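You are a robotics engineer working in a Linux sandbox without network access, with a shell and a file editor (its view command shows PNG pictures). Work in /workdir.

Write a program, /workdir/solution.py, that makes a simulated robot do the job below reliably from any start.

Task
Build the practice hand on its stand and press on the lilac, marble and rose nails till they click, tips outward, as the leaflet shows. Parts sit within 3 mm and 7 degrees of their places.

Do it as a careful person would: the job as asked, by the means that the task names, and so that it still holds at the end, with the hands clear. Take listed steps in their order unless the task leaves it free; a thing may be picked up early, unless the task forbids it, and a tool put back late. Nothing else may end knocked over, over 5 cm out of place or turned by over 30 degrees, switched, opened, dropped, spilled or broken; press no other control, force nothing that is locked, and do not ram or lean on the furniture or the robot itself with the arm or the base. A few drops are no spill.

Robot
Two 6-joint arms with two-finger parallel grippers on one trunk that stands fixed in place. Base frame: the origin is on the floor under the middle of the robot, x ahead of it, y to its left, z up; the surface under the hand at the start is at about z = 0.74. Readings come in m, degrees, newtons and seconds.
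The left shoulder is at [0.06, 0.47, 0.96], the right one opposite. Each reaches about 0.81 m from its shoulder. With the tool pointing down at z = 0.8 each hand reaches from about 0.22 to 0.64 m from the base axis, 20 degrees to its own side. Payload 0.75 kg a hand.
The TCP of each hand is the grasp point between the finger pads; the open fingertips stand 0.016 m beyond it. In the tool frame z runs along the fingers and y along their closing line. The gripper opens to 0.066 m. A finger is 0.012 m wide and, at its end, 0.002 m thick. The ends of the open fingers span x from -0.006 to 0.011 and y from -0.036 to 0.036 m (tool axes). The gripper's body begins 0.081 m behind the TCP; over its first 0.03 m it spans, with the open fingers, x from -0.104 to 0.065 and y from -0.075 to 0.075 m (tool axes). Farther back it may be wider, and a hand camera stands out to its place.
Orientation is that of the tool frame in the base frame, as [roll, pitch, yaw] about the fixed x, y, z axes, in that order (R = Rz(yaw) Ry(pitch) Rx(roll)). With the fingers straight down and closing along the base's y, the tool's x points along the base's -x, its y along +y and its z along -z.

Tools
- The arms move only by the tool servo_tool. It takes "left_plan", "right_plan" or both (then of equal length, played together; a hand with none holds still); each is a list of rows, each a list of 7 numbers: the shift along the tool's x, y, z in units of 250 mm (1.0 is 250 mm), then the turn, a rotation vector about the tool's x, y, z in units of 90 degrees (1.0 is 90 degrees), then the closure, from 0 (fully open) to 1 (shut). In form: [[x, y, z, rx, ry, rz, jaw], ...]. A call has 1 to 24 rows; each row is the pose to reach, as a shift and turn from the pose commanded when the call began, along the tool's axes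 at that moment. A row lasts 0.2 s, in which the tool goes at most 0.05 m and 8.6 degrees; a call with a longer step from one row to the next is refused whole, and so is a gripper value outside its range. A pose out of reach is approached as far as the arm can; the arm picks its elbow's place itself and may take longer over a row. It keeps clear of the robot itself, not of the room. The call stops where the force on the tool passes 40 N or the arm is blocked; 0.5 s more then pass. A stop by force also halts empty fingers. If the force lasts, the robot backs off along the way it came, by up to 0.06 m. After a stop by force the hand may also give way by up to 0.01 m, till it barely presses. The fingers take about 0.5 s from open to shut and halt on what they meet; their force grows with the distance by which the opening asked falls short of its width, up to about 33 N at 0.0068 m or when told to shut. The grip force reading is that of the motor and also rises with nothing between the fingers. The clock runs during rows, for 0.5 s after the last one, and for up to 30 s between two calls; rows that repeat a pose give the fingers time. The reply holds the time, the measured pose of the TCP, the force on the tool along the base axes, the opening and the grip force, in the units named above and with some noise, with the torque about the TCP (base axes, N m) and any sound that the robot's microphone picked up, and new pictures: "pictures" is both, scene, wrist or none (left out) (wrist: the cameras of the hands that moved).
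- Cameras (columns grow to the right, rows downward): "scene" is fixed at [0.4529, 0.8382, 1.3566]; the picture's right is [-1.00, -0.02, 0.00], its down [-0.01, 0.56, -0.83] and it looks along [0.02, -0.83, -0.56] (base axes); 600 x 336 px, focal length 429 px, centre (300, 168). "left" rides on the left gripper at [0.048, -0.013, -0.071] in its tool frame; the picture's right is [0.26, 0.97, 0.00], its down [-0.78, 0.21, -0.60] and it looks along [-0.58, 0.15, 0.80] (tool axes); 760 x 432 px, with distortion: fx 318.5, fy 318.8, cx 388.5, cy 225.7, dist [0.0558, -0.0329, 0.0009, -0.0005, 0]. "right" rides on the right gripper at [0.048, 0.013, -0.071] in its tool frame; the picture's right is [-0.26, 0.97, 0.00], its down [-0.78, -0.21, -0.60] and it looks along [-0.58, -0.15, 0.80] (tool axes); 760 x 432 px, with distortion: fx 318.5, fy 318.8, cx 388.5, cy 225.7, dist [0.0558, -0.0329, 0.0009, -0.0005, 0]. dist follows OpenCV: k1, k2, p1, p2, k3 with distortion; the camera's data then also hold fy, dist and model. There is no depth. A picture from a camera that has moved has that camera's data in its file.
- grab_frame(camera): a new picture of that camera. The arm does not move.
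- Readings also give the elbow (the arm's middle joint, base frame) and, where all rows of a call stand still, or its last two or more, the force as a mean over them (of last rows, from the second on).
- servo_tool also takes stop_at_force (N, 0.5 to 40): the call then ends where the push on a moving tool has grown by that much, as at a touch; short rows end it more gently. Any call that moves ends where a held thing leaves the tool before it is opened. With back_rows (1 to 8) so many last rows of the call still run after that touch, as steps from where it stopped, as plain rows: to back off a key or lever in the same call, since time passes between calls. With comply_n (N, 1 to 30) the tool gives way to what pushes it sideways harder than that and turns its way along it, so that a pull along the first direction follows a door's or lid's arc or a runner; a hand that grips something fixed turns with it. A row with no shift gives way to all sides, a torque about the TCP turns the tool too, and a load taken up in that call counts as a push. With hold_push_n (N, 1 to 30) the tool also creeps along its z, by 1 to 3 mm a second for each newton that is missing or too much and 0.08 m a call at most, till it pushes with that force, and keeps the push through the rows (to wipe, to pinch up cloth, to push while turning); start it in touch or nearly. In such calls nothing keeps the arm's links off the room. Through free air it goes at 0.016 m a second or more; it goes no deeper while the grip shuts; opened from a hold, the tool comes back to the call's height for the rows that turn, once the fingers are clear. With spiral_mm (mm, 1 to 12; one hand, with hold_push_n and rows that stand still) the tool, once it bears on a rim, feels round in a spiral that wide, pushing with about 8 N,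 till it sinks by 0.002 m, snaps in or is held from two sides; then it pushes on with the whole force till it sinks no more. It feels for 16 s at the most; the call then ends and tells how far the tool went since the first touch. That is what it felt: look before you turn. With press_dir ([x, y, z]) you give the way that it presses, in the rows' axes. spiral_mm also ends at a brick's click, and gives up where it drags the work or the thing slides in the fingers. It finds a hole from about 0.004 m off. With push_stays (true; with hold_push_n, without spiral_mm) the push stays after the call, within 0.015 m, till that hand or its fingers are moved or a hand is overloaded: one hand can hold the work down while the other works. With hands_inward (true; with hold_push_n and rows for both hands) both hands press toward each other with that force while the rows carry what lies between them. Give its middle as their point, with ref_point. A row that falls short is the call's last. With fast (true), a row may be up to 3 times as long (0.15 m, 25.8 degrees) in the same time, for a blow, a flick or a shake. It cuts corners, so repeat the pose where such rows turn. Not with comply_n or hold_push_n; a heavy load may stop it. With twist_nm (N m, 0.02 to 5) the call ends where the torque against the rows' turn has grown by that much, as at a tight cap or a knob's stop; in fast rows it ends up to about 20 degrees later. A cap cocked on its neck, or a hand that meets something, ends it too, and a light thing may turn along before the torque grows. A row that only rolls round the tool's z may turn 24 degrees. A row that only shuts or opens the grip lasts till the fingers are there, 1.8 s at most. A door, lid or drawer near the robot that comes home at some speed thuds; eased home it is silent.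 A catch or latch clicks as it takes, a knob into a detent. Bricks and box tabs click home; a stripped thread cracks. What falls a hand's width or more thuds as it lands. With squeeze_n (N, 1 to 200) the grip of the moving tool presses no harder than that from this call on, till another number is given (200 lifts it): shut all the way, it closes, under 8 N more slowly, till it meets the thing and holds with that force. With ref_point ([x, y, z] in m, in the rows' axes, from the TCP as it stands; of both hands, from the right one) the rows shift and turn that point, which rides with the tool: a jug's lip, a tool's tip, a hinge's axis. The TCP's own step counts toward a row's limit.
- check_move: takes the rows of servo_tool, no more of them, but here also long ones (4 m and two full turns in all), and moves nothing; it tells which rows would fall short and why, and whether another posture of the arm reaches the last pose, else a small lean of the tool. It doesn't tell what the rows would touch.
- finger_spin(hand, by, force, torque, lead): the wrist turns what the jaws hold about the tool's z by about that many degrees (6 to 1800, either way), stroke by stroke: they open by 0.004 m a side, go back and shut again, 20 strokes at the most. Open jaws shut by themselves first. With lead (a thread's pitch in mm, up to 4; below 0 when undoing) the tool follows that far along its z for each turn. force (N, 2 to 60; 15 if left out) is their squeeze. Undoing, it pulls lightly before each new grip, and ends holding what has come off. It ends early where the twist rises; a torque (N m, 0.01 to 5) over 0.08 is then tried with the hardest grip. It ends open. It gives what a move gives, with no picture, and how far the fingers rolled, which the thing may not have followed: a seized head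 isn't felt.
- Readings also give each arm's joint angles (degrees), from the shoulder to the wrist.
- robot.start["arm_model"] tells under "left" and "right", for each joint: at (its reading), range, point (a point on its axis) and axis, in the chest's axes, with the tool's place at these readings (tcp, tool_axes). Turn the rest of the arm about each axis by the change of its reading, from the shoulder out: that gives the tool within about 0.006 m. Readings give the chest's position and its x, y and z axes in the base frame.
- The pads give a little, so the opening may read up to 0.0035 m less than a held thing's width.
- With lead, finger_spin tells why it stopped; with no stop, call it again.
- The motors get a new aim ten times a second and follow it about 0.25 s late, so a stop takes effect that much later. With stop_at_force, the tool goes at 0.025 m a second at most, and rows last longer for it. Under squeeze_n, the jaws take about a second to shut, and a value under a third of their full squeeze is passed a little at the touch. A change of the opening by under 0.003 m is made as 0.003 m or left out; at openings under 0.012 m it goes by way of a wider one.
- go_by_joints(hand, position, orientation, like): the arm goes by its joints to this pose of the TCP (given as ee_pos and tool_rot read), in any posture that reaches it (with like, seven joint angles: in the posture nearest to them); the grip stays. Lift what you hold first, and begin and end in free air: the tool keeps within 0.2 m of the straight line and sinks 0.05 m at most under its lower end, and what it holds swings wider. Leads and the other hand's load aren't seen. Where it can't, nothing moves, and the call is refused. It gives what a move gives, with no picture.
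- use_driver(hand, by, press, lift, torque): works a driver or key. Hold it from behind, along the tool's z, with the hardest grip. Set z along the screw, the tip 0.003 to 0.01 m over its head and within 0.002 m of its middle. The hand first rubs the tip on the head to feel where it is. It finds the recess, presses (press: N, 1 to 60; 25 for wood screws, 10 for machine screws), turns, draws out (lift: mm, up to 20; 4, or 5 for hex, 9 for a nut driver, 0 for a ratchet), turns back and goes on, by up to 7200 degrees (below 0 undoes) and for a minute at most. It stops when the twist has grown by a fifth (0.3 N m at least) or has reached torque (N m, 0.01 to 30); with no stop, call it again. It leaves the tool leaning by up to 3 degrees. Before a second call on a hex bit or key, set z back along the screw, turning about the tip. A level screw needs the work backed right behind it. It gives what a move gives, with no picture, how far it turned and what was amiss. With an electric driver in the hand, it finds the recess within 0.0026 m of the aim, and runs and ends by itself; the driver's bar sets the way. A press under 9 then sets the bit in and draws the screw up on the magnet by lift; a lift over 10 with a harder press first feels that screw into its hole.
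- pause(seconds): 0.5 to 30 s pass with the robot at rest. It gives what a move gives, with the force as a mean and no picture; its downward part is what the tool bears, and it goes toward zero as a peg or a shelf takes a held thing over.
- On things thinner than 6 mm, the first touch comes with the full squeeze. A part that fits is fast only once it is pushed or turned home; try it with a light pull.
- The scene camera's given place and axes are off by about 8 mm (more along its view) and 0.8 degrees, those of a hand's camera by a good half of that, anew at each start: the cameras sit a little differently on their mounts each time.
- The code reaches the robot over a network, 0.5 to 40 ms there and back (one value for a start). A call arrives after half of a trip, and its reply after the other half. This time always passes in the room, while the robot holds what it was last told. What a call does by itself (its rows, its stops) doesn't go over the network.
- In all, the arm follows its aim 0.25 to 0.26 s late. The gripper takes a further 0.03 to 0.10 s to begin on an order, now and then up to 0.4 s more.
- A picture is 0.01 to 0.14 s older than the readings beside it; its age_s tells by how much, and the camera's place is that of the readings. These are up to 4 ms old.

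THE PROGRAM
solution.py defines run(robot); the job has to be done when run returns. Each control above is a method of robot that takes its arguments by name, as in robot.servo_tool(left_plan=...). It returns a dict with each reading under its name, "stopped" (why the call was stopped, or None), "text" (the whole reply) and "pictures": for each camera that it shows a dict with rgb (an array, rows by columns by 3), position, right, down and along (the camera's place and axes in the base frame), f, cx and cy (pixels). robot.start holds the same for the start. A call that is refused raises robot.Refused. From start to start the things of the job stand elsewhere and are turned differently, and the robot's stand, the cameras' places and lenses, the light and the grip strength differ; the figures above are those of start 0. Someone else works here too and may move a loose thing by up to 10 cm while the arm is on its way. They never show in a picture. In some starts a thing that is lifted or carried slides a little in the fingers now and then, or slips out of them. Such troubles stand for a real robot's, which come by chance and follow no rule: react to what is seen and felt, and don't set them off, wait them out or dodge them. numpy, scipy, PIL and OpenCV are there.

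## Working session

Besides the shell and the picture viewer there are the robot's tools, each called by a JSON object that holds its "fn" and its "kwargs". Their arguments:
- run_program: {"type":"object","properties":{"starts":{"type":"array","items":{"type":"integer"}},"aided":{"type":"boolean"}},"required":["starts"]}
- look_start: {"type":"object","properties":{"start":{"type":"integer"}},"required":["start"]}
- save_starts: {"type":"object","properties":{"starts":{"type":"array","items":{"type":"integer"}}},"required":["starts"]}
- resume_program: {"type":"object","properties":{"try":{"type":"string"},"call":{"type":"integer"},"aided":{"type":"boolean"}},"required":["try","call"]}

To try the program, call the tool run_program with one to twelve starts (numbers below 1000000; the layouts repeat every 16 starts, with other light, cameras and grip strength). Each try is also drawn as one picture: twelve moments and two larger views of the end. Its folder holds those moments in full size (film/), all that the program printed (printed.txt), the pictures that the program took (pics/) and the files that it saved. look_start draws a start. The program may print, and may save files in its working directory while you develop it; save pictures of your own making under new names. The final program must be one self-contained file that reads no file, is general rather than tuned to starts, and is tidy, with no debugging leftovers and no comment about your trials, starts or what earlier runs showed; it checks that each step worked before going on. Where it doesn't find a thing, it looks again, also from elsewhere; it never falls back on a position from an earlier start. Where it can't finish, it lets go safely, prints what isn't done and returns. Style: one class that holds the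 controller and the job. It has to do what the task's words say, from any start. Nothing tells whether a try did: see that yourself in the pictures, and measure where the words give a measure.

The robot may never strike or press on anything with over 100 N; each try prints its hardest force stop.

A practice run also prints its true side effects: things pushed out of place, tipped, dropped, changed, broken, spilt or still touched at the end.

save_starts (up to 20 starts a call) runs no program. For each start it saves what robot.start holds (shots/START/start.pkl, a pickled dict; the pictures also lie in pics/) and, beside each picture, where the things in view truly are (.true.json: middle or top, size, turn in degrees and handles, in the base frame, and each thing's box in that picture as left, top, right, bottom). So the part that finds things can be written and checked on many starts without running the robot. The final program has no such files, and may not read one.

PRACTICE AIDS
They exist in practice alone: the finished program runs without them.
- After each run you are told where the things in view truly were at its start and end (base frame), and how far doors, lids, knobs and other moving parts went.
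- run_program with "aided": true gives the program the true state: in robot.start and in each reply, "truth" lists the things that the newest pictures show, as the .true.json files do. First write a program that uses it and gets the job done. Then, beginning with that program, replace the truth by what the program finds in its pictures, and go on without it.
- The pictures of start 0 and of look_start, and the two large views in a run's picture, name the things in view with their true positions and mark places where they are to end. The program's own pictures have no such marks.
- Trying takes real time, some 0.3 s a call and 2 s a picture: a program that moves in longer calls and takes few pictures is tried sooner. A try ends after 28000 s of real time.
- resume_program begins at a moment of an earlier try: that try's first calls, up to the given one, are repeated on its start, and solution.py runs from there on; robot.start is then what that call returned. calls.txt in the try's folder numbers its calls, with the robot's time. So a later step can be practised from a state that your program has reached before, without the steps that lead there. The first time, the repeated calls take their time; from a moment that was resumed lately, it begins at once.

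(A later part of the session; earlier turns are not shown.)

```bash
cd /workdir && cat src/h_job.py
```

```text
    # ------------------------------------------------------------ the job

    def work(self):
        return list(self.steps.values())[1:]

    def survey(self):
        """Looks over the table from several sides with each hand, which also calibrates the arms."""
        views = []
        for arm in self.arms:
            self.calibrate_camera(self.view_of(arm, self.robot.start['pictures'][arm.name]))
        self.park(self.left)
        for tour, arm in enumerate((self.right, self.left, self.right)):
            if tour == 2 and len(self.known()) >= len(self.things) - 1:
                break
            for x, y, distance, yaw, pitch in SURVEY:
                self.set_jaws(arm, 66 if yaw else 20)
                turn = spin('z', yaw * arm.side) @ spin('y', -pitch) @ DOWN
                self.travel(arm, self.aim_camera(arm, turn, (x, y * arm.side, TABLE), distance))
                views.append(self.snap(arm))
                self.calibrate_camera(views[-1])
                self.observe(views[-1])
                self.discover(views[-1])
            self.park(arm)
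        for thing in self.known()[::-1]:
            if thing is not self.stand:
                self.rest(thing)
        self.map_table(views)

    def find(self, kind):
        """The loose things of a kind; looks for a lost one where it was last, and if none is known all over the table."""
        def found():
            return [thing for thing in self.known() if thing.kind is kind and not any(step.thing is thing and step.done for step in self.work())]

        def lost():
            return [thing.last for thing in self.things if thing.kind is kind and thing.T is None and thing.last is not None]

        places = list(product((0.33, 0.46, 0.58), (0.04, -0.12, -0.26, -0.4, 0.2, 0.36)))
        for last in lost():
            places.sort(key=lambda place: norm(place - last[:2]))
            for distance, yaw in (0.26, 0), (0.22, 80), (0.22, -60):
                if lost():
                    self.inspect(last, distance, yaw)
        for yaw, place in product((10, 80), places):
            if not found():
                self.inspect(place, 0.26, yaw)
        if not found():
            raise LookupError(f'no {kind.name} is to be seen')
        return found()

    def place_stand(self):
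        """Pulls the stand nearer by its key if the work on it would be hard to reach."""
        self.find(STAND)
        move = self.best_stand_shift()
        if move.any():
            T = self.where(self.stand)
            costs = sum(self.strains(self.stand, STAND.grips, at) for at in (T, pose(move) @ T)) + [grip.cost for grip in STAND.grips]
            plan = self.cheapest(costs, STAND.grips)
            if np.isfinite(plan.cost):
                self.grasp(self.stand, plan)
                self.move(plan.arm, pose(move * (1 + 0.005 / norm(move))) @ self.tool(plan.arm), 5)
                self.let_go(plan.arm)
                self.declare(self.stand, pose([*self.stand.T[:2, 3], TABLE]) @ spin('z', heading(self.stand.T)), FLAT / 2)
                self.review(plan.arm)

    def misfit(self, step, thing):
        """A part's shift (mm) and turn (degrees) from its seat."""
        return to_twist(inv(self.seat_of(step)) @ self.where(thing)) / spread(1, 1)

    def engaged(self, step, thing):
        """Whether a finger has its peg in its socket, or a nail lies on its finger."""
        off = self.misfit(step, thing)
        if step.kind.group == 'nail':
            return norm(off[:2]) < 8 and off[2] < 3
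        return step.kind.group == 'finger' and -step.fit.depth + 2 < off[1] < 5 and norm(off[[0, 2]]) < 5 and norm(off[3:]) < 15

    def fetch(self, step):
        """Takes the part for a step in a grip that can fit it, by way of a free spot if need be."""
        for _ in range(4):
            for thing in self.find(step.kind):
                if step.kind.group == 'nail' and thing.T is not None and thing.last is not None and not self.engaged(step, thing):
                    self.examine(thing)
            things = self.find(step.kind)
            things = [thing for thing in things if self.engaged(step, thing)] or things
            thing, plan = min(((thing, self.plan(step, thing)) for thing in things), key=lambda option: option[1].cost)
            if np.isinf(plan.cost):
                self.lose(thing)
                raise Setback(f'the {thing.kind.name} cannot be gripped as it lies')
            self.grasp(thing, plan)
            if plan.then:
                self.pass_over(thing, plan)
                return plan.then.arm
            if plan.put is None:
                return plan.arm
            self.put_down(plan.arm, plan.put)
        raise Setback(f'the {step.kind.name} does not come to lie as it should')

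    def station(self, step, arm, offset):
        """The tool pose that has the held part this far (mm) from its seat."""
        return self.seat_of(step) @ shift(*offset) @ inv(arm.load.T)

    def align(self, step, arm, offset, across, along, tries):
        """Brings the engaging point of the held part to a station, to so many millimetres across and along its way."""
        return self.settle(arm, self.station(step, arm, offset), apply(arm.load.T, np.array(step.fit.point) * MM),
                           np.where(step.fit.out, along, across), self.seat_of(step)[:3, :3], tries)

    def watch(self, arm, play=0.0):
        """Looks at the held part and the stand, which may have slid by so many millimetres."""
        self.loosen(self.stand, spread((play, play, 0), (0, 0, play / 2)))
        self.look(arm)
        if not any(thing.seen for thing in (self.stand, *self.family(self.stand))):
            raise Setback('the stand is not where it was')
        if arm.load.seen is False and arm.load.shown > 0.27:
            raise Setback(f'the {arm.load.kind.name} is not in the jaws as it was')

    def present(self, step, arm):
        """Carries the held part to the last station before its seat."""
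        self.rise(arm, 15)
        self.look(arm)
        if np.isinf(self.strain(arm, self.station(step, arm, step.fit.way[1]), arm.width, self.obstacles(arm.load))):
            self.set_aside(arm, step)
            raise Setback(f'the {step.kind.name} cannot be fitted as it lies in the jaws')
        for finger in self.family(self.stand):
            if finger.kind.group == 'finger':
                self.loosen(finger, FINGER_PLAY, shift(y=8))
        seen = False
        for go, offset, play in zip((self.travel, self.move), step.fit.way, (1, 0)):
            go(arm, self.station(step, arm, offset))
            self.watch(arm, play)
            seen = seen or step.on.thing.seen
        if step.kind.group == 'nail' and not seen:
            raise Setback(f'the {step.on.name} is not where it was')

    def gap(self, step, thing):
        """How far (mm) a part still has to go along its way."""
        off = self.misfit(step, thing)
        return (off[:3] + np.cross(off[3:] * DEG, step.fit.point)) @ step.fit.out

    def enter(self, step, arm):
        """Feels the held part into the mouth of its seat."""
        out, depth = step.fit.out, step.fit.depth
        for a, b in ((0, 0), (0, 0), (0, 1), (1, 0)) if step.failures % 2 == 0 else ((0, 0), (0, 0), (0, -1), (-1, 0)):
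            aside = 1.1 * np.array([a, b * abs(out[2]), b * abs(out[1])])
            aside[2] += self.align(step, arm, out * (depth + 2) + aside, 0.5, 1, 10) * (1 - out[2])
            self.move(arm, self.station(step, arm, out * (depth - 2.5) + aside), 3)
            self.align(step, arm, out * (depth - 2.5) + aside, 0.6, 2, 3)
            self.move(arm, self.station(step, arm, out * (depth - 8)), 3)
            self.watch(arm, 2.5)
            if self.gap(step, arm.load) < depth - 4.2:
                return
            self.move(arm, self.station(step, arm, out * (depth + 2)), 3)
            self.watch(arm, 0.5)
        self.move(arm, self.station(step, arm, step.fit.way[1]))
        raise Setback(f'the {step.name} did not go in')

    def slide_in(self, step, arm):
        """Slides the held cradle bar, palm or finger into its seat."""
        if not self.engaged(step, arm.load):
            self.present(step, arm)
            self.enter(step, arm)
        for _ in range(3):
            self.move(arm, self.station(step, arm, -step.fit.out), 3)
            if step.kind is CRADLE:
                self.bear_down(arm, self.station(step, arm, (0, 0, 0)), 10)
                self.relax(arm)
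            self.watch(arm, 1.5)
            if self.gap(step, arm.load) < 1:
                break
        self.let_go(arm, step.on.thing)
        self.loosen(step.thing, spread(1, 2))

    def lay_on(self, step, arm):
        """Lays the held nail on its finger; it is let go only right over the middle, as it would glance off elsewhere."""
        nail, finger = arm.load, step.on.thing
        if self.engaged(step, nail):
            self.rise(arm, 7)
            self.watch(arm, 0.7)
        else:
            self.present(step, arm)
        for round_ in range(6):
            self.align(step, arm, NAIL_RELEASE, np.array([0.45, 0.75, 0]), 1, 8)
            self.loosen(finger, FINGER_PLAY / 2, shift(y=8))
            self.watch(arm)
            off = self.misfit(step, nail) - np.r_[NAIL_RELEASE, 0, 0, 0]
            if (finger.seen or round_ > 1) and np.all(np.abs(off) < np.array([0.6, 0.85, 1.4, 4, 4, 2.5]) * (1 + round_ / 12)):
                break
        else:
            raise Setback(f'the {step.name} does not come to hang over its finger')
        self.let_go(arm, finger, 15)
        flat = shift(*nail.T[:2, 3] / MM, step.seat[2, 3] / MM + NAIL_PROUD) @ spin('z', heading(nail.T))
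        self.declare(nail, flat, spread((1, 1, 0.3), (1, 1, 5)), finger)

    def hold_palm(self, arm, palm, hold):
        """Holds the palm down, as a push on a fingertip would lever it off its key."""
        self.set_jaws(arm, 66)
        self.travel(arm, above(self.where(palm) @ hold, 30))
        self.look(arm)
        self.set_jaws(arm, 0)
        goal = self.where(palm) @ hold
        self.move(arm, above(goal, 3), 5)
        self.settle(arm, above(goal, 1), TIP[:3, 3], (2, 2, 1.5), tries=4)
        self.bear_down(arm, goal, 26)

    def press_on(self, step):
        """Presses on the laid nail with shut jaws till it clicks."""
        nail, plan = step.thing, self.plan_press(step.thing)
        if np.isinf(plan.cost):
            raise Setback(f'the {step.name} cannot be pressed as the stand is placed')
        arm, helper = plan.arm, self.other(plan.arm)
        self.shunned[arm.name, id(plan.press)] += 1
        if norm(to_twist(inv(self.tool(arm)) @ plan.tool) / spread(30, 8)) > 1:
            self.park(helper)
            self.travel(arm, above(plan.tool, 18))
            self.look(arm)
        self.hold_palm(helper, nail.parent.parent, plan.hold.T)
        self.set_jaws(arm, 0)
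        self.move(arm, above(self.pressing_pose(nail, plan.tool), 6))
        self.loosen(self.stand, spread((0.7, 0.7, 0), (0, 0, 0.3)))
        self.look(arm)
        if abs(self.misfit(step, nail)[5]) > 6:
            raise Setback(f'the {step.name} lies askew')
        goal = self.pressing_pose(nail, plan.tool)
        self.settle(arm, above(goal, 1), lowest_corner(goal), (0.7, 0.9, 1), self.where(nail)[:3, :3])
        self.move(arm, above(goal, -2), 3)
        self.bear_down(arm, goal, 36, lambda: self.clicks)
        if self.clicks:
            step.done, nail.T = True, nail.T @ shift(z=-NAIL_PROUD)
        for hand in arm, helper:
            self.rise(hand, 25)
            self.set_jaws(hand, 66)
        self.park(helper)
        if not self.clicks:
            raise Setback(f'the {step.name} did not click')

    def sits(self, step):
        """Whether a part was seen in its seat, as far as the last look showed it."""
        off = self.misfit(step, step.thing)
        return step.thing.seen is not False and norm(off[:3]) < 2.5 and norm(off[3:]) < 5

    def install(self, step):
        """Fits a part and makes sure that it sits; a nail that already lies in its place is only pressed on."""
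        self.clicks = 0
        if not (step.thing and step.thing.parent is step.on.thing and step.thing.seen and self.sits(step)):
            self.undo(step)
            arm = next((arm for arm in self.arms if arm.load), None)
            if arm is None and not self.steps['palm'].done:
                self.place_stand()
            arm = arm or self.fetch(step)
            step.thing = arm.load
            if step.kind.group == 'nail':
                self.lay_on(step, arm)
            else:
                self.slide_in(step, arm)
            self.loosen(self.stand, spread((1, 1, 0), (0, 0, 0.5)))
            self.look_at_seat(arm, step)
            if not self.sits(step):
                self.review(arm)
                if not self.sits(step):
                    raise Setback(f'the {step.name} does not sit in its place')
        if step.kind.group == 'nail':
            self.press_on(step)
        step.done = True
        self.trust_seat(step)

    def trust_seat(self, step):
        """Takes in that a part in its seat has little play."""
        A, noise = np.zeros((6, len(self.doubt))), np.diag(step.fit.play ** 2)
        A[:, step.thing.slots] = np.eye(6)
        self.correct(A, inv(noise), solve(noise, to_twist(inv(step.thing.T) @ step.seat)), 0)

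    def undo(self, step):
        """Takes a part as loose again."""
        thing, step.thing, step.done = step.thing, None, False
        if thing and thing.parent is step.on.thing:
            self.hand_over(thing, None)
            if thing.seen is False:
                self.lose(thing)

    def review(self, arm=None, yaw=45):
        """Looks at the stand and all that is on it from farther away."""
        if self.stand.T is not None:
            self.loosen(self.stand, FLAT / 3)
            for thing in self.family(self.stand):
                self.loosen(thing, spread(0.7, 1))
            self.inspect(apply(self.where(self.stand), (0, -0.03, 0)), 0.24, yaw, arm)
            if not any(thing.seen for thing in (self.stand, *self.family(self.stand))):
                self.lose(self.stand)
        self.find(STAND)

    def audit(self, arm=None, yaw=45):
        """Reviews the work; a fitted part that three looks from different sides miss has left its seat."""
        missed = [step for step in self.work() if step.done]
        for turn in (0, -50, 45):
            if missed or not turn:
                self.review(arm, yaw + turn)
                missed = [step for step in missed if not step.thing.seen and (turn or step.thing.seen is False and step.thing.shown > 0.4)]
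        for step in missed[::-1]:
            if not (step.kind.group == 'nail' and any(step.on is other for other in missed)):
                self.undo(step)

    def recover(self, step):
        """Gets both hands clear after a setback; keeps a part in the jaws only for a second try."""
        if step.on and step.kind.group == 'nail' and self.clicks:
            step.done = True
        for arm in sorted(self.arms, key=lambda arm: apply(self.tool(arm), TIP[:3, 3])[0]):
            self.relax(arm)
            if arm.load is self.stand:
                self.let_go(arm)
            elif arm.load and self.engaged(step, arm.load):
                self.let_go(arm)
            elif apply(self.tool(arm), TIP[:3, 3])[2] < TABLE + 0.075:
                self.rise(arm, 30)
        for arm in self.arms:
            if arm.load and (arm.load.seen is False or step.failures % 3 == 0):
                self.park(self.other(arm))
                self.set_aside(arm, step)
        self.audit()

    def next_step(self):
        return next((step for step in self.work() if not step.done), None)

    def attempt(self, step, action):
        """Tries something till it works or another step has become due, up to a limit."""
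        due, troubled = self.next_step(), False
        self.shunned.clear()
        while step.failures < 12:
            try:
                if troubled:
                    self.recover(step)
                if self.next_step() is due:
                    action()
                return
            except Setback as trouble:
                print(f'{step.name}: {trouble}')
                step.failures += 1
                troubled = True
        raise LookupError(f'the {step.name} could not be put in place')

    def check(self):
        """Looks the finished hand over with each camera; a finger that has crept out has to be fitted again."""
        fingers = [step for step in self.work() if step.kind.group == 'finger']
        for step in fingers:
            self.loosen(step.thing, spread((0.3, 2.5, 0.3), 0.5))
        for arm in self.arms:
            self.audit(arm, 20)
        for step in fingers:
            if step.done and step.on.done and (not self.sits(step) or self.gap(step, step.thing) > 2):
                self.undo(step)

    def build(self):
        for _ in range(3):
            while step := self.next_step():
                self.attempt(step, lambda: self.install(step))
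            self.attempt(self.steps['stand'], self.check)
            if not self.next_step():
                break

    def withdraw(self, arm):
        """Lays down what a hand still holds and takes it clear of the work."""
        for _ in range(3):
            try:
                self.relax(arm)
                if arm.load:
                    self.set_aside(arm)
                return self.park(arm)
            except Setback as trouble:
                print(trouble)

    def run(self):
        try:
            self.attempt(self.steps['stand'], self.survey)
            self.build()
        except LookupError as trouble:
            print(trouble)
        finally:
            for arm in self.arms:
                self.withdraw(arm)
        missing = [step.name for step in self.work() if not step.done]
        print('Not done: ' + ', '.join(missing) if missing else 'The hand is built and all five nails have clicked.')
```

```bash
cd /workdir && cat src/f_plan.py
```

```text
    # ------------------------------------------------------------ planning

    def other(self, arm):
        return self.left if arm is self.right else self.right

    def room(self, points, obstacles):
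        """Least distance (mm) of points from the obstacles."""
        least = 0.1
        for body, T in obstacles:
            near = points[norm(points - apply(T, body.centre), axis=1) < body.radius + 0.02]
            if len(near):
                least = min(least, distance_to(body, apply(inv(T), near)))
        return least / MM

    def jaw_room(self, tool, width, obstacles):
        """The room for jaws so wide, which may come down on a board."""
        jaws = apply(tool, jaw_points(width))
        return self.room(jaws, [(body, T) for body, T in obstacles if BOARD not in body.tones or body.centre[2] > jaws[:, 2].min()])

    def obstacles(self, but=None):
        """Body and pose of all known things, but for one and what is on it."""
        ignored = [but, *self.family(but)] if but else []
        return self.fixtures + [(POST_WITH_NAIL if self.on_post(thing) else thing.kind.body, self.where(thing))
                                for thing in self.known() if not any(thing is one for one in ignored)]

    def stretch(self, arm, wrists):
        """How awkward places of the wrist are to reach."""
        reach = norm(wrists - arm.points[1], axis=-1)
        return np.where((reach > REACH) | (reach < 0.2), np.inf, (np.maximum(reach - 0.54, 0) / 0.02) ** 2)

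    def strain(self, arm, tool, width, obstacles, own=(), depth=0):
        """How awkward a tool pose is, with jaws so wide and a command so deep; infinite if out of reach or blocked."""
        stretch = self.stretch(arm, apply(tool, WRIST))
        if np.isinf(stretch):
            return np.inf
        housing, jaw_room = apply(tool, HOUSING), self.jaw_room(tool, width, obstacles)
        housing_room = min(self.room(housing, [*obstacles, *own]), (housing[:, 2].min() - TABLE) / MM - 4)
        q = self.joints_for(arm, tool) if housing_room > 2 and jaw_room > -1.5 else None
        platform_room = -1 if q is None else (apply(above(self.chain(arm, q)[0], -depth), HOUSING)[:, ::2] - PLATFORM).max(1).min() / MM
        if platform_room < 0:
            return np.inf
        into_leaflet = housing[:, 0] - max(0.55 if self.leaflet is None else self.leaflet[0], tool[0, 3] + 0.02) - 0.4 * (housing[:, 2] - TABLE)
        margins = np.minimum(q - arm.limits[:, 0], arm.limits[:, 1] - q) / DEG
        lacks = np.r_[(20 - housing_room) / 6, 2 - jaw_room, (16 - platform_room) / 6, into_leaflet.max() / 0.01,
                      (20 - margins) / 10, (30 - q[4] / DEG) / 10]
        return stretch + np.sum(np.maximum(lacks, 0) ** 2)

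    def strains(self, thing, grips, T):
        """The strain for each arm and grip on a thing at a pose."""
        obstacles, body, width = self.obstacles(thing), thing.kind.body, min(thing.kind.width + 6, 66)
        return np.array([[self.strain(arm, T @ grip.T, width, obstacles, [(body, T)]) for grip in grips] for arm in self.arms])

    def cheapest(self, costs, grips):
        k, g = np.unravel_index(costs.argmin(), costs.shape)
        return Bag(cost=costs[k, g], arm=self.arms[k], grip=grips[g], hold=grips[g].T, put=None, then=None)

    def seat_of(self, step):
        """Where a part belongs, also before what it goes on is there."""
        return (self.where(step.on.thing) if step.on.done else self.seat_of(step.on)) @ step.seat

    def fitting_costs(self, step, thing):
        """For each arm and grip, how awkward it is to fit the part with it."""
        seat, grips = self.seat_of(step), thing.kind.grips
        costs = np.array([np.inf if grip.askew else grip.cost + grip.crowding for grip in grips]) + self.strains(thing, grips, seat)
        wrists = np.array([apply(seat @ shift(*step.fit.way[0]) @ grip.T, WRIST) for grip in grips])
        return np.where([np.isinf(self.stretch(arm, wrists)) for arm in self.arms], np.inf, costs)

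    def taking_costs(self, thing, grips, side=np.eye(4)):
        """For each arm and grip, how awkward it is to take a thing with it; grips that have failed cost more."""
        failures = [[self.shunned[arm.name, id(grip)] for grip in grips] for arm in self.arms]
        return self.strains(thing, grips, self.where(thing) @ side) + 3 * np.array(failures)

    def plan(self, step, thing):
        """The arm and grip to take a part with; put is where the tool sets it down if that grip cannot fit it."""
        T, grips, give = self.where(thing), thing.kind.grips, self.fitting_costs(step, thing)
        again = give + (thing.kind.group == 'nail') * slant_costs(grips)
        if thing.kind.group == 'finger' and T[2, 2] < 0.6:
            return self.plan_turnover(thing, give)
        if thing.kind.group == 'nail' and T[2, 2] < 0:
            return self.plan_flip(thing, again)
        take = self.taking_costs(thing, grips) + self.lies_flat(thing) * slant_costs(grips)
        best = self.cheapest(take + give, grips)
        if self.engaged(step, thing):
            best.hold = shift(z=2 * (thing.kind.group == 'nail')) @ best.hold
        elif best.cost > RELAY_COST + 3:
            best = min(best, self.plan_relay(thing, (grips, take + [grip.cost for grip in grips]), (grips, again)), key=COST)
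        return best

    def plan_turnover(self, thing, give):
        """For a finger that has rolled over: one hand takes it by its root and offers it to the other in the air."""
        T, grips = self.where(thing), thing.kind.grips
        roll = 90 * round(np.arctan2(-T[2, 0], T[2, 2]) / (90 * DEG))
        side = spin('y', -roll)
        take = self.taking_costs(thing, ROOT_GRIPS, side) + [grip.cost for grip in ROOT_GRIPS]
        give = np.minimum(give, 2 * RELAY_COST) + [np.inf if grip.askew or apply(grip.T, TIP[:3, 3])[1] > -0.03 else grip.cost for grip in grips]
        best = Bag(cost=np.inf)
        for (k, arm), x, y, yaw in product(enumerate(self.arms), (0.32, 0.39), (-0.05, 0.05), (60, 90, 120, 240, 270, 300)):
            air, taker = pose((x, y, 0.89)) @ spin('z', yaw) @ spin('y', roll / 2), self.other(arm)
            for first in np.argsort(take[k])[:4]:
                hold = side @ ROOT_GRIPS[first].T
                if take[k, first] >= best.cost or (air @ hold)[1, 2] * arm.side > 0:
                    continue
                offer = take[k, first] + self.strain(arm, air @ hold, 20, [])
                for second in np.argsort(give[1 - k])[:6]:
                    cost = offer + give[1 - k, second]
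                    if cost < best.cost:
                        cost += sum(self.strain(taker, air @ shift(z=mm) @ grips[second].T, width, [(OTHER_HAND, air @ hold)])
                                    for mm, width in ((0, 26), (38, 66)))
                    if cost < best.cost:
                        best = Bag(cost=cost, arm=arm, grip=ROOT_GRIPS[first], hold=hold, put=None, air=air,
                                   then=Bag(arm=taker, grip=grips[second], hold=grips[second].T))
        return best

    def plan_flip(self, thing, give):
        """For a nail on its back: flips it over if it can well be taken for that, or else moves it to where it can."""
        grips, take = thing.kind.grips, self.taking_costs(thing, [FLIP_TAKE], ON_ITS_BACK)
        for margin in (0.03, 0.015) if take.min() < 15 else ():
            plan = self.plan_relay(thing, ([FLIP_DROP], take), (grips, give), margin)
            if np.isfinite(plan.cost):
                plan.grip = FLIP_TAKE
                break
        else:
            take = self.taking_costs(thing, grips, ON_ITS_BACK) + [grip.cost for grip in grips]
            plan = self.plan_relay(thing, (grips, take), ([FLIP_TAKE], np.zeros((2, 1))), 0.02)
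        if np.isfinite(plan.cost):
            plan.hold = ON_ITS_BACK @ plan.grip.T
        return plan

    def free_places(self, thing, margin):
        """Poses at which a part would lie on a flat spot with so much empty room around it."""
        grid, body = 0.004, thing.kind.body
        xs, ys = np.arange(self.table_edge + 0.012, self.leaflet[0], grid), np.arange(-0.3, 0.4, grid)
        floor = np.stack(np.broadcast_arrays(xs[:, None], ys, TABLE), -1)
        eye = np.array([0.4, 0, 20.0])
        others = [(own, inv(pose(eye)) @ T) for own, T in self.obstacles(thing)]
        heights = np.maximum((1 - first_met(others, floor.reshape(-1, 3) - eye)[0]) * (eye[2] - TABLE), 0).reshape(floor.shape[:2])
        heights = np.pad(heights, 1, constant_values=1)
        low, high = body.points.min(0) - margin, body.points.max(0) + margin
        footprint = box(np.linspace(low[0], high[0], 12), np.linspace(low[1], high[1], 16), (0,))
        places = []
        for x, y, yaw in product(xs[::4], ys[::6], range(0, 360, 30)):
            T = pose((x, y, TABLE)) @ spin('z', yaw) @ pose(-body.centre * (1, 1, 0))
            cells = np.clip(np.round((apply(T, footprint)[:, :2] - (xs[0], ys[0])) / grid).astype(int) + 1, 0, np.array(heights.shape) - 1)
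            under = heights[cells[:, 0], cells[:, 1]]
            if under.max() < 0.012 and np.ptp(under) < 0.0015:
                places.append(above(T, (under.max() - body.points[:, 2].min()) / MM))
        return np.array(places).reshape(-1, 4, 4)

    def plan_relay(self, thing, first, second, margin=0.012):
        """Finds a place to set a part down with one of the first grips and take it with one of the second.

        Each comes as the grips and their costs for either arm.
        """
        places, obstacles, width = self.free_places(thing, margin), self.obstacles(thing), min(thing.kind.width + 10, 66)
        legs = []
        for grips, costs in first, second:
            wrists = np.einsum('pij,gj->pgi', places[:, :3, :3], [apply(grip.T, WRIST) for grip in grips]) + places[:, None, :3, 3]
            rough = np.stack([self.stretch(arm, wrists) for arm in self.arms], 1) + costs
            legs.append((rough.reshape(len(places), costs.size), costs, grips))
        best = Bag(cost=np.inf)
        detour = 3 * norm(places[:, :3, 3] - self.where(thing)[:3, 3], axis=1)
        bounds = RELAY_COST + detour + sum(rough.min(1) for rough, _, _ in legs)
        for p in np.argsort(bounds)[:300]:
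            if bounds[p] >= best.cost - 1:
                break
            choices = []
            for rough, costs, grips in legs:
                options = [np.unravel_index(i, costs.shape) for i in np.argsort(rough[p])[:4]]
                choices.append(min((costs[k, g] + self.strain(self.arms[k], places[p] @ grips[g].T, width, obstacles), k, g) for k, g in options))
            cost, k, g = choices[0]
            cost += choices[1][0] + detour[p] + RELAY_COST
            if cost < best.cost:
                grip = first[0][g]
                best = Bag(cost=cost, arm=self.arms[k], grip=grip, hold=grip.T, put=places[p] @ grip.T, then=None)
        return best

    def plan_hold(self, arm, finger, busy):
        """A pose in which shut jaws hold the palm down near a finger, clear of the other hand at its poses."""
        palm = self.steps['palm'].thing
        T, obstacles = self.where(palm), self.obstacles(palm) + self.family_shapes(palm) + [(OTHER_HAND, tool) for tool in busy]
        costs = [hold.cost + norm((hold.T @ TIP - finger.T)[:2, 3]) / 0.015 for hold in PALM_HOLDS]
        bounds = costs + self.stretch(arm, np.array([apply(T @ hold.T, WRIST) for hold in PALM_HOLDS]))
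        best = Bag(cost=np.inf)
        for k in np.argsort(bounds):
            if bounds[k] >= best.cost - 1:
                break
            cost = 0
            for mm in (0, 30):
                if cost < best.cost:
                    tool = above(T @ PALM_HOLDS[k].T, mm)
                    cost = max(cost, costs[k] + self.strain(arm, tool, 0, obstacles, [(PALM.body, T)], PRESS_DEPTH))
            if cost < best.cost:
                best = Bag(cost=cost, T=PALM_HOLDS[k].T)
        return best

    def plan_press(self, nail):
        """The arm and the turn of its tool to press a nail with, and where the other hand holds the palm."""
        T, options = self.where(nail), []
        for arm, press in product(self.arms, NAIL_PRESSES):
            tool = self.pressing_pose(nail, T @ press.T)
            change = norm(to_twist(inv(self.tool(arm)) @ tool) / spread(200, 30))
            cost = press.cost + press.crowding + min(change, 2) + 3 * self.shunned[arm.name, id(press)]
            options.append(Bag(cost=cost + self.strain(arm, tool, 0, self.obstacles(nail.parent), depth=PRESS_DEPTH), arm=arm, press=press, tool=tool))
        best = Bag(cost=np.inf)
        for option in sorted(options, key=COST)[:20]:
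            if option.cost + 6 < best.cost:
                option.hold = self.plan_hold(self.other(option.arm), nail.parent, [above(option.tool, mm) for mm in (0, 20)])
                option.cost += option.hold.cost
                best = min(best, option, key=COST)
        return best

    def pressing_pose(self, nail, turn):
        """The pose, turned like this, in which shut jaws touch a nail's top."""
        return pose(apply(self.where(nail), NAIL_TOP) - turn[:3, :3] @ lowest_corner(turn), turn[:3, :3])

    def family_shapes(self, thing):
        return [(member.kind.body, self.where(member)) for member in self.family(thing)]

    def best_stand_shift(self):
        """How far to pull the stand so that the arms reach the work on it, the palm's seat with the arm that can fetch the palm."""
        T, obstacles, palm = self.where(self.stand), self.obstacles(self.stand), self.steps['palm']
        take = self.taking_costs(self.find(PALM)[0], PALM.grips)
        take = np.minimum(take, np.minimum(take.min(1, keepdims=True), RELAY_COST) + RELAY_COST)
        jobs = [(step, step.kind.grips, take * 2 if step is palm else 0) for step in self.work() if not step.done]
        jobs += [(palm, PALM_HOLDS, np.array(barred)) for barred in ([[0], [np.inf]], [[np.inf], [0]])]
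        jobs = [(np.array([apply(self.seat_of(step) @ grip.T, WRIST) for grip in grips]),
                 np.array([np.inf if grip.askew else grip.cost for grip in grips]) + extra) for step, grips, extra in jobs]
        plate = apply(T, box(np.linspace(-90, 90, 19), np.linspace(-100, 100, 21), (3,)) * MM)

        def cost(move):
            effort = sum(min(60, np.min([self.stretch(arm, wrists + move) for arm in self.arms] + costs)) for wrists, costs in jobs)
            overlap = max(0, -min(self.room(plate + move * share, obstacles) for share in (0.3, 0.6, 1)))
            strip = ((plate + move)[:, 0].min() - self.table_edge) / MM
            return effort + 3 * overlap + max(0, -strip) + np.clip(80 - strip, 0, 40) / 2 + (3 + norm(move) / 0.012) * move.any()

        return min((np.array([x, y, 0]) * MM for x in range(0, -181, -15) for y in (0, 10, -10, 20, -20, 35, -35, 50, -50)), key=cost)

    def vantage(self, arm, target, distance, yaw):
        """A pose from which the camera looks down at the target, at about this heading, or None."""
        best = np.inf, None
        for turn, pitch in product((0, 25, -25, 50, -50), (-20, -5, 10, 25)):
            T = self.aim_camera(arm, spin('z', yaw + turn) @ spin('y', -pitch) @ DOWN, target, distance)
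            cost = (turn / 40) ** 2 + ((pitch + 15) / 25) ** 2
            if cost < best[0]:
                best = min(best, (cost + self.strain(arm, T, 66, []), T), key=lambda option: option[0])
        return best[1]

    def low_vantage(self, thing, aside):
        """The arm and a pose from which its camera sees a thing closely and from low down, so many degrees off end-on."""
        options = []
        for arm, yaw, lean in product(self.arms, {90 - aside, 90 + aside, 270 - aside, 270 + aside}, (42, 30, 18)):
            T = self.aim_camera(arm, spin('z', heading(self.where(thing)) + yaw) @ spin('y', -lean) @ DOWN, self.middle(thing), 0.12)
            T = above(T, max(0, TABLE + 0.025 - apply(T, jaw_points(66))[:, 2].min()) / MM)
            options.append(Bag(cost=self.strain(arm, T, 66, self.obstacles()) + (42 - lean) / 3, arm=arm, tool=T))
        return min(options, key=COST)

    def aim_camera(self, arm, turn, target, distance):
        """The pose with this turn from which the camera shows the target clear of the jaws."""
        sight = np.array([-0.42, 0.1 * arm.side, 0.9])
        return pose(target - turn[:3, :3] @ (sight / norm(sight) * distance + arm.mount[:3, 3]), turn[:3, :3])
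```

```bash
cd /workdir && cat src/e_see.py src/b1_shapes.py
```

```text
    # ------------------------------------------------------------ knowing where things are
    # One Kalman filter holds the errors of both arms and cameras and the pose of each thing in its parent's frame.

    def forget_play(self, arm, kept):
        """The local part of an arm's error changes as the arm moves."""
        slots = arm.slots[15:21]
        arm.errors[15:21] *= kept
        self.doubt[slots] *= kept
        self.doubt[:, slots] *= kept
        self.doubt[slots, slots] += (1 - kept ** 2) * WOBBLE ** 2

    def trace(self, item):
        """Pose of an arm's tool or of a thing, and how the filter's state twists it."""
        A = np.zeros((6, len(self.doubt)))
        if item is None:
            return np.eye(4), A
        if item is self.left or item is self.right:
            A[:, item.slots] = self.error_basis(*self.chain(item, item.q))
            return self.tool(item), A
        if item.T is None:
            raise Setback(f'the {item.kind.name} is lost from sight')
        T, A = self.trace(item.parent)
        A = adjoint(inv(item.T)) @ A
        A[:, item.slots] += np.eye(6)
        return T @ item.T, A

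    def where(self, thing):
        return self.trace(thing)[0]

    def middle(self, thing):
        return apply(self.where(thing), thing.kind.body.centre)

    def trace_camera(self, arm):
        T, A = self.trace(arm)
        mount = arm.mount @ from_twist(arm.errors[21:])
        A = adjoint(inv(mount)) @ A
        A[:, arm.slots[21:]] += np.eye(6)
        return T @ mount, A

    def correct(self, A, H, pull, noise):
        """Takes in evidence (information H, pull) about the twists A @ state, which also have their own noise."""
        gain = self.doubt @ A.T @ inv(np.eye(len(H)) + H @ (A @ self.doubt @ A.T + noise))
        step = gain @ pull
        self.doubt -= gain @ H @ A @ self.doubt
        self.doubt = (self.doubt + self.doubt.T) / 2
        for arm in self.arms:
            arm.errors += step[arm.slots]
        for thing in self.known():
            thing.T = thing.T @ from_twist(step[thing.slots])

    def family(self, parent):
        """All things that move with a thing or an arm, or with None all those on the table."""
        children = [thing for thing in self.things if thing.T is not None and thing.parent is parent]
        return [member for child in children for member in (child, *self.family(child))]

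    def known(self):
        return self.family(None) + self.family(self.left) + self.family(self.right)

    def lose(self, thing):
        thing.last = self.middle(thing)
        thing.T = thing.parent = None

    def loosen(self, thing, deviations, frame=None):
        """Allows for the thing having been moved, about its middle or about a frame given in its own."""
        about = adjoint(pose(thing.kind.body.centre) if frame is None else frame)
        self.doubt[np.ix_(thing.slots, thing.slots)] += about * deviations ** 2 @ about.T

    def declare(self, thing, T, deviations, parent=None, frame=None):
        """Starts afresh on where a thing is."""
        thing.T, thing.parent = T, parent
        self.doubt[thing.slots] = self.doubt[:, thing.slots] = 0
        self.loosen(thing, deviations, frame)

    def hand_over(self, thing, parent):
        """From now on the thing moves with this parent."""
        (T, A), (base, B) = self.trace(thing), self.trace(parent)
        thing.T, thing.parent = inv(base) @ T, parent
        change = np.eye(len(self.doubt))
        change[thing.slots] = A - adjoint(inv(thing.T)) @ B
        self.doubt = change @ self.doubt @ change.T

    def rest(self, thing):
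        """If a thing seems to lie flat on the table, a board, the stand or a post, takes that as exact."""
        T, A = self.trace(thing)
        A = (np.kron(np.eye(2), T[:3, :3]) @ A)[2:5]
        noise = np.diag([0.25 * MM, 0.5 * DEG, 0.5 * DEG]) ** 2
        doubt = A @ self.doubt @ A.T + noise
        tilt = np.cross(T[:3, 2], (0, 0, 1))[:2]
        heights = list(thing.kind.lies)
        if self.stand.T is not None and self.room(pose((*self.middle(thing)[:2], TABLE))[None, :3, 3], [(STAND.body, self.stand.T)]) < 10:
            heights.append(heights[1] + 10)
        gaps = [np.r_[TABLE + height * MM - T[2, 3], tilt] for height in heights]
        odds = np.array([gap @ solve(doubt, gap) for gap in gaps])
        if T[2, 2] > 0.9 and odds.min() < 25 and np.sum(odds < max(odds.min() + 6, odds.min() ** 2 / 3)) == 1:
            self.correct(A, inv(noise), solve(noise, gaps[odds.argmin()]), 0)

    # ------------------------------------------------------------ seeing

    def snap(self, arm):
        reply = self.send(arm, [arm.aim], pictures='wrist')
        return self.view_of(arm, reply['pictures'].get(arm.name) or self.robot.grab_frame(camera=arm.name)['pictures'][arm.name])

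    def view_of(self, arm, picture):
        arm.tint = arm.tint or camera_tint(picture['rgb'])
        view = develop(picture, arm.tint)
        view.arm, view.q, view.width = arm, arm.q, arm.width
        return view

    def jaws_in(self, camera, shapes, arms):
        return [(shapes[side], inv(camera) @ self.tool(arm) @ shift(y=side * arm.width / 2))
                for arm in arms for side in (1, -1)]

    def scene(self, camera, things):
        """The jaws and these things in a camera's frame."""
        return self.jaws_in(camera, JAW_COVERS, self.arms) + [(thing.kind.body, inv(camera) @ self.where(thing)) for thing in things]

    def calibrate_camera(self, view):
        """Finds how the camera sits on its hand from the outline of the jaws."""
        arm = view.arm
        camera, camera_A = self.trace_camera(arm)
        tool, tool_A = self.trace(arm)
        jaws = self.jaws_in(camera, JAWS, [arm])
        A = np.vstack([adjoint(inv(T)) @ (adjoint(inv(camera) @ tool) @ tool_A - camera_A) for _, T in jaws])
        noise = np.diag(np.tile(spread(0.05, 0.05), 2) ** 2)
        fit = align(view, jaws, [], A @ self.doubt @ A.T + noise)
        if fit.hits.min() > 0.5:
            self.correct(A, fit.H, fit.pull, noise)

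    def match(self, view, things, widely=False):
        """Fits things to a picture, from where they are believed to be."""
        camera, camera_A = self.trace_camera(view.arm)
        traced = [self.trace(thing) for thing in things]
        bodies = [(thing.kind.body, inv(camera) @ T) for thing, (T, _) in zip(things, traced)]
        A = np.vstack([own - adjoint(inv(T)) @ camera_A for (_, own), (_, T) in zip(traced, bodies)])
        noise = np.diag(np.tile(MODEL_SPREAD, len(things)) ** 2)
        others = [thing for thing in self.known() if not any(thing is one for one in things)]
        fit = align(view, bodies, self.scene(camera, others), A @ self.doubt @ A.T + noise, widely)
        fit.evidence, fit.widely = (A, fit.H, fit.pull, noise), widely
        return fit

    def observe(self, view):
        """Refines all that is known by a picture; notes for each thing whether it was there (None: not in view)."""
        camera = self.trace_camera(view.arm)[0]
        scene = self.scene(camera, self.known())
        in_view = []
        for thing, (body, T) in zip(self.known(), scene[4:]):
            thing.seen = None
            if len(outline(view, body, T, scene).J) >= 15:
                in_view.append(thing)
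        things = in_view
        while things:
            fit = self.match(view, things)
            if fit.score < 0.7:
                wide = self.match(view, things, True)
                fit = wide if wide.score > fit.score + 0.05 else fit
            for thing, hit, rim in zip(things, fit.hits, fit.rims):
                thing.hit, thing.shown, thing.seen = hit, rim.shown, bool(hit > 0.4)
                thing.best_hit = max(thing.best_hit, hit * (rim.shown > 0.8))
            if all(thing.seen for thing in things):
                self.correct(*fit.evidence)
                break
            things = [thing for thing in things if thing.seen]
        for thing in in_view:
            if thing.hit < 0.55 and thing.shown > 0.25 and not any(arm.load is thing for arm in self.arms):
                self.follow_nudge(view, thing)
        for thing in in_view:
            if thing.T is not None and thing.parent is None and thing is not self.stand and not self.family(thing):
                if not thing.seen and thing.shown > 0.6 or self.is_double(thing):
                    self.lose(thing)

    def follow_nudge(self, view, thing):
        """Tries whether a thing that fits its picture badly has been pushed a little."""
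        before = self.doubt.copy()
        self.loosen(thing, spread((2.5, 2.5, 0.3), (0.3, 0.3, 3)))
        fit = self.match(view, [thing], True)
        if fit.hits[0] > max(thing.hit + 0.12, 0.55):
            self.correct(*fit.evidence)
            thing.hit, thing.seen = fit.hits[0], True
        else:
            self.doubt = before

    def is_double(self, thing):
        """Whether a thing is believed to lie where a like thing, which fits better, is."""
        middles = apply(self.where(thing), thing.kind.body.middles)
        return any(other is not thing and other.kind.group == thing.kind.group and other.seen and other.hit >= thing.hit
                   and distance_to(other.kind.body, apply(inv(self.where(other)), middles)) < -MM for other in self.known())

    def look(self, arm):
        view = self.snap(arm)
        if arm.load:
            self.follow_load(view)
        self.observe(view)
        self.discover(view)
        return view

    def try_pose(self, view, thing, kind, T, deviations, parent=None, frame=None):
        """How well a picture bears out that a thing is of this kind and at about this pose; changes nothing."""
        kept = thing.kind, thing.T, thing.parent, self.doubt.copy()
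        thing.kind = kind
        self.declare(thing, T, deviations, parent, frame)
        fit = max((self.match(view, [thing, *self.family(thing)], widely) for widely in {False, kind is STAND}), key=SCORE)
        rim = fit.rims[0]
        score = np.mean([hit for hit, own in zip(fit.hits, fit.rims) if len(own.J) > 15]) if len(rim.J) > 15 else 0
        if kind is STAND and score and len(fit.rims) == 1:
            marks = rim.tone == GREY
            found = nearest_edge(*find_edges(view, rim, 4), np.zeros(len(marks)), 2.0)[1][marks]
            score = min(score, 0.2 + found.sum() / max(len(found), 20))
        middle = apply(self.where(thing) @ from_twist(fit.twists[0]), kind.body.centre)
        thing.kind, thing.T, thing.parent, self.doubt = kept
        return Bag(score=score, shown=rim.shown, T=T, fitted=T @ from_twist(fit.twists[0]), kind=kind, middle=middle,
                   view=view, widely=fit.widely)

    def try_instead(self, view, thing, hit, poses, play, frame=None):
        """Takes the best of some other poses for a thing if a picture clearly prefers it."""
        best = max((self.try_pose(view, thing, thing.kind, T, play, thing.parent, frame) for T in poses), key=SCORE)
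        if best.score > max(hit + 0.08, 0.58):
            self.declare(thing, best.fitted, play / 2, thing.parent, frame)
            thing.hit, thing.seen = best.score, True

    def follow_load(self, view):
        """Allows for a held thing having slid or swung between the pads."""
        thing = view.arm.load
        pads, play = inv(thing.T) @ TIP, spread((3, 0.4, 3), (1, 6, 1))
        self.loosen(thing, play / (6 if thing.kind.group == 'nail' else 3), pads)
        hit = self.match(view, [thing]).hits[0]
        if hit < max(thing.hit - 0.06, 0.45):
            slides = [shift(x=x) @ TIP @ spin('y', swing) @ inv(TIP) for x, swing in product((0, 7, -7), (0, 15, -15))]
            self.try_instead(view, thing, hit, [slide @ thing.T for slide in slides], play, pads)

    def look_at_seat(self, arm, step):
        """Looks at a part that has been let go on its seat, where a nail may have swung round."""
        view, thing = self.look(arm), step.thing
        if step.kind.group == 'nail' and thing.seen is not None and thing.hit < 0.62:
            turns = [thing.T @ spin('z', yaw) for yaw in range(-80, 81, 20)]
            self.try_instead(view, thing, thing.hit, turns, spread((3, 3, 1), (3, 3, 8)))

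    def discover(self, view):
        """Looks in a picture for things that have not been found; like things compete for each place."""
        for group in GROUPS:
            members = [thing for thing in self.things if thing.kind.group == group]
            spare = next((thing for thing in members if thing.T is None), None)
            if spare is None or self.leaflet is None and spare is not self.stand:
                continue
            camera = self.trace_camera(view.arm)[0]
            scene = self.scene(camera, [thing for thing in self.known() if thing is not self.stand])
            trials = []
            for kind in kinds_like(spare.kind):
                for T in candidates(view, camera, scene, kind, len(members) + 1, self.leaflet):
                    variants = [np.eye(4)] + (kind.variants if group != 'finger' else [])
                    *others, best = sorted((self.try_pose(view, spare, kind, T @ variant, kind.doubt) for variant in variants), key=SCORE)
                    if kind is not STAND or best.score > others[-1].score + 0.1:
                        trials.append(best)
            taken = [self.middle(thing) for thing in self.known() if thing.kind.group == group]
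            for trial in sorted(trials, key=SCORE, reverse=True):
                sight = (trial.middle - camera[:3, 3]) / norm(trial.middle - camera[:3, 3])
                if trial.score > 0.5 and all(norm(np.cross(sight, other - trial.middle)) > 0.014 for other in taken):
                    taken.append(trial.middle)
                    if trial.shown > (0.9 if len(members) > 1 else 0.4):
                        self.adopt(trial)

    def adopt(self, trial):
        """Gives a place to a lost thing of the kind seen there, or to one that has fitted its own place worse."""
        loose = [thing for thing in self.things if thing.kind is trial.kind and thing.parent is None]
        thing = min(loose, key=lambda thing: -1 if thing.T is None else thing.best_hit, default=None)
        if thing and (thing.T is None or thing.best_hit < trial.score - 0.06):
            self.declare(thing, trial.T, thing.kind.doubt)
            self.correct(*self.match(trial.view, [thing, *self.family(thing)], trial.widely).evidence)
            thing.seen, thing.hit, thing.best_hit, thing.shown = True, trial.score, trial.score, trial.shown
            if thing is self.stand and self.leaflet is None:
                self.leaflet = thing.T[:2, 3] + (0.12, 0.03)

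    def map_table(self, views):
        """Finds the table's front edge and the boards on it."""
        grid = 0.003
        xs, ys = np.arange(0.14, 0.66, grid), np.arange(-0.42, 0.48, grid)
        floor = np.stack(np.broadcast_arrays(xs[:, None], ys, TABLE + 0.002), -1)
        votes = 0
        for view in views:
            mount = view.arm.mount @ from_twist(view.arm.errors[21:])
            camera = self.true_chain(view.arm, view.q)[0] @ mount
            jaws = [(JAW_COVERS[side], inv(mount) @ shift(y=side * view.width / 2)) for side in (1, -1)]
            votes = votes + floor_votes(view, camera, jaws + [(body, inv(camera) @ T) for body, T in self.obstacles()], floor)
        ends = votes[0].sum(1) * (xs < 0.42)
        self.table_edge = xs[ends >= 0.6 * ends.max()].max()
        patches = cv2.morphologyEx(np.uint8((votes[1] > 0) & (xs[:, None] > self.table_edge)), cv2.MORPH_OPEN, np.ones((3, 3)))
        for contour in cv2.findContours(patches, cv2.RETR_EXTERNAL, cv2.CHAIN_APPROX_SIMPLE)[0]:
            corners = (cv2.boxPoints(cv2.minAreaRect(contour))[:, ::-1] * grid + (xs[0], ys[0])) / MM
            if cv2.contourArea(contour) * grid ** 2 > 0.005:
                self.fixtures.append((shape((prism(corners, TABLE / MM, TABLE / MM + 6), BOARD)), np.eye(4)))
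# ---------------------------------------------------------------- shapes (mm)

SKIN, WHITE, BOARD, PURPLE, ROSE, PALE, WOOD, GREY, DARK, HIDDEN = range(10)


def shape(*solids):
    """A body made of convex solids, each given as (corner points, tone)."""
    planes, first, edges, normals, owner, corners = [], [], [], [], [], []
    for k, (points, _) in enumerate(solids):
        points = np.asarray(points, float)
        hull = ConvexHull(points)
        faces, face = np.unique(hull.equations.round(5), axis=0, return_inverse=True)
        face = face.ravel()
        for a, (triangle, others) in enumerate(zip(hull.simplices, hull.neighbors)):
            for j, b in enumerate(others):
                if a < b and face[a] != face[b]:
                    edges.append(points[np.delete(triangle, j)] * MM)
                    normals.append(faces[[face[a], face[b]], :3])
                    owner.append(k)
        first.append(sum(map(len, planes)))
        planes.append(faces * [1, 1, 1, MM])
        corners.append(points[hull.vertices] * MM)
    points = np.vstack(corners)
    centre = (points.min(0) + points.max(0)) / 2
    return Bag(planes=np.vstack(planes), first=np.array(first), edges=np.array(edges), normals=np.array(normals),
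               owner=np.array(owner), corners=corners, middles=np.array([c.mean(0) for c in corners]),
               tones=np.array([tone for _, tone in solids]), points=points, centre=centre,
               radius=norm(points - centre, axis=1).max())


def box(x, y, z):
    return np.array(list(product(x, y, z)), float)


def prism(outline, *heights):
    return np.array([(x, y, z) for x, y in outline for z in heights], float)


def peg(x, y, half_x, half_y, low, high, chamfer, depth=None):
    return np.vstack([box((-half_x, half_x), (-half_y, half_y), (low, high - (depth or chamfer))),
                      box((chamfer - half_x, half_x - chamfer), (chamfer - half_y, half_y - chamfer), (high,))]) + (x, y, 0)


def stand_shape():
    post = [(58 + 6.2 * np.cos(a), -6.5 + 6.2 * np.sin(a)) for a in np.arange(12) * np.pi / 6]
    return shape((peg(0, 0, 90, 100, 8.1, 10, 1.8), WHITE), (box((-90, 90), (-100, 100), (0, 8.1)), HIDDEN),
                 (peg(-10, 26.6, 23.9, 38.9, 10, 24, 1.8), WHITE), (prism(post, 10, 27), WHITE),
                 (peg(-10, 21, 7, 18, 24, 38, 2, 3.3), GREY), *[(peg(x, -70.2, 4, 4, 10, 17.8, 1.6, 2.4), GREY) for x in (-40, 20)])


def cradle_shape():
    def arc(radii, angles):
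        return [(r * np.sin(a * DEG), 120 - r * np.cos(a * DEG)) for r in radii for a in angles]

    joints = np.linspace(-29.45, 29.45, 9)
    return shape(*[(prism(arc((114.2, 137.7), joints[k:k + 2]), 0.9, 17.2), PURPLE) for k in range(8)],
                 *[(prism(arc((116, 136), (a - 0.7, a + 0.7)), 16, 20), PURPLE) for a in (-27.8, -14, 0, 14, 27.8)])


def palm_shape():
    rim = np.array([(-26.45, 65.85), (27.65, 65.33), (27.16, 48.7), (29.16, 35.3), (47.25, 9.5), (55, -8.7),
                    (40.06, -27.9), (41.95, -55.8), (22.3, -63.3), (0, -66.07), (-21.3, -63.3), (-41.6, -55.5),
                    (-43.36, -27.7), (-41.4, -0.6), (-35.7, 20.15), (-28.4, 35.4), (-26.2, 49.2)])
    pieces = [0, 1, 2, 16], [16, 2, 3, 15], [3, *range(6, 16)], [3, 4, 5, 6, 13]
    return shape(*[(np.vstack([prism(rim[k] * 0.88, 0), prism(rim[k], 4.2, 19.45), prism(rim[k] * 0.86, 24.1)]), SKIN)
                   for k in pieces])


def ring(y, half_width, bottom, top):
    """A cross-section between an ellipse and a rectangle."""
    angles = (np.arange(16) + 0.5) * np.pi / 8
    radius = 1.012 * (np.abs(np.cos(angles)) ** 2.8 + np.abs(np.sin(angles)) ** 2.8) ** (-1 / 2.8)
    return np.c_[half_width * radius * np.cos(angles), np.full(16, y), (top + bottom + (top - bottom) * radius * np.sin(angles)) / 2]


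def finger_shape(length, half_width, half_height):
    """A finger along -y from the shoulder of its peg, nail bed up."""
    widths = *(half_width + np.array([0.5, 0, 0.5, -0.2])), 7.55
    tops = *(half_height + np.array([0.2, -0.4, 0.37])), 7.9, 7.0
    body = [ring(y, width, 0.15 - half_height, top) for y, width, top in zip(np.linspace(0, 19.8 - length, 5), widths, tops)]
    bed = [ring(y - length, *section) for y, *section in ((21, 7.2, -7.8, 3.5), (9, 6.9, -7.1, 3.55), (3.5, 5.7, -4.4, 3.7), (0, 1.8, 1.1, 3.4))]
    return shape(*[(np.vstack(rings), SKIN) for rings in (body[:2], body[1:4], body[3:], bed)],
                 (peg(0, 0, 4.6, 4.6, 0, 17.5, 1.9, 2.9)[:, [0, 2, 1]], PALE))


def nail_shape(tone):
    """A nail with its tip at -y."""
    sections = (13.45, 3.9, 3.8), (12, 6.4, 4.5), (10, 7.25, 4.9), (1, 7.3, 5.3), (-6, 6.2, 4.5), (-10, 4.4, 3.6), (-13.45, 1.05, 1.8)
    arch = (1, 0), (0.98, 0.3), (0.85, 0.68), (0.45, 0.97)
    return shape(([(side * across * width, y, up * top) for y, width, top in sections for across, up in arch for side in (1, -1)], tone))


def jaw_shape(side, tone, margin):
    """A jaw with its inner face at y = 0."""
    blade = np.array([(8, 0, 16), (-1.9, 0, 16), (8, 1.75, 16), (-1.9, 1.75, 16),
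                      (19, 5.6, -42), (19.7, 26.8, -42), (-22.6, 5.6, -42), (-22.6, 13, -42)])
    blade += margin * np.array([(1, -1, 1), (-1, -1, 1), (1, 1, 1), (-1, 1, 1), (1, -1, 0), (1, 1, 0), (-1, -1, 0), (-1, 1, 0)])
    root = [(15.5 + 13 * np.cos(a * DEG), y, 13 * np.sin(a * DEG) - 51.3) for a in range(-40, 101, 20) for y in (4.5, 33)]
    root += [(-22, 4.5, -40), (-33, 5, -68), (-33, 33, -68)]
    return shape((blade * (1, side, 1), tone), (np.array(root) * (1, side, 1), HIDDEN))


JAWS = {side: jaw_shape(side, DARK, 0) for side in (1, -1)}
JAW_COVERS = {side: jaw_shape(side, HIDDEN, 0.6) for side in (1, -1)}


def cast(body, origin, rays):
    """Depth (in ray lengths) and tone of the first solid that each ray meets."""
    depth, tone = np.full(len(rays), np.inf), np.full(len(rays), -1)
    near = np.flatnonzero(norm(np.cross(rays, body.centre - origin), axis=1) < body.radius * norm(rays, axis=1))
    if len(near):
        slope = rays[near].astype(np.float32) @ body.planes[:, :3].T.astype(np.float32)
        slope[slope == 0] = 1e-12
        t = (-(body.planes[:, :3] @ origin + body.planes[:, 3])).astype(np.float32) / slope
        enter = np.maximum.reduceat(np.where(slope < 0, t, -np.inf), body.first, axis=1)
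        leave = np.minimum.reduceat(np.where(slope > 0, t, np.inf), body.first, axis=1)
        enter[(enter > leave) | (leave < 0)] = np.inf
        depth[near], tone[near] = enter.min(1), body.tones[enter.argmin(1)]
    return depth, tone


def first_met(scene, rays):
    """Depth and tone of what rays from the camera meet in a scene of (body, pose in the camera frame)."""
    depth, tone = np.full(len(rays), np.inf), np.full(len(rays), -1)
    for body, T in scene:
        back = inv(T)
        t, met = cast(body, back[:3, 3], rays @ back[:3, :3].T)
        tone = np.where(t < depth, met, tone)
        depth = np.minimum(t, depth)
    return depth, tone
```

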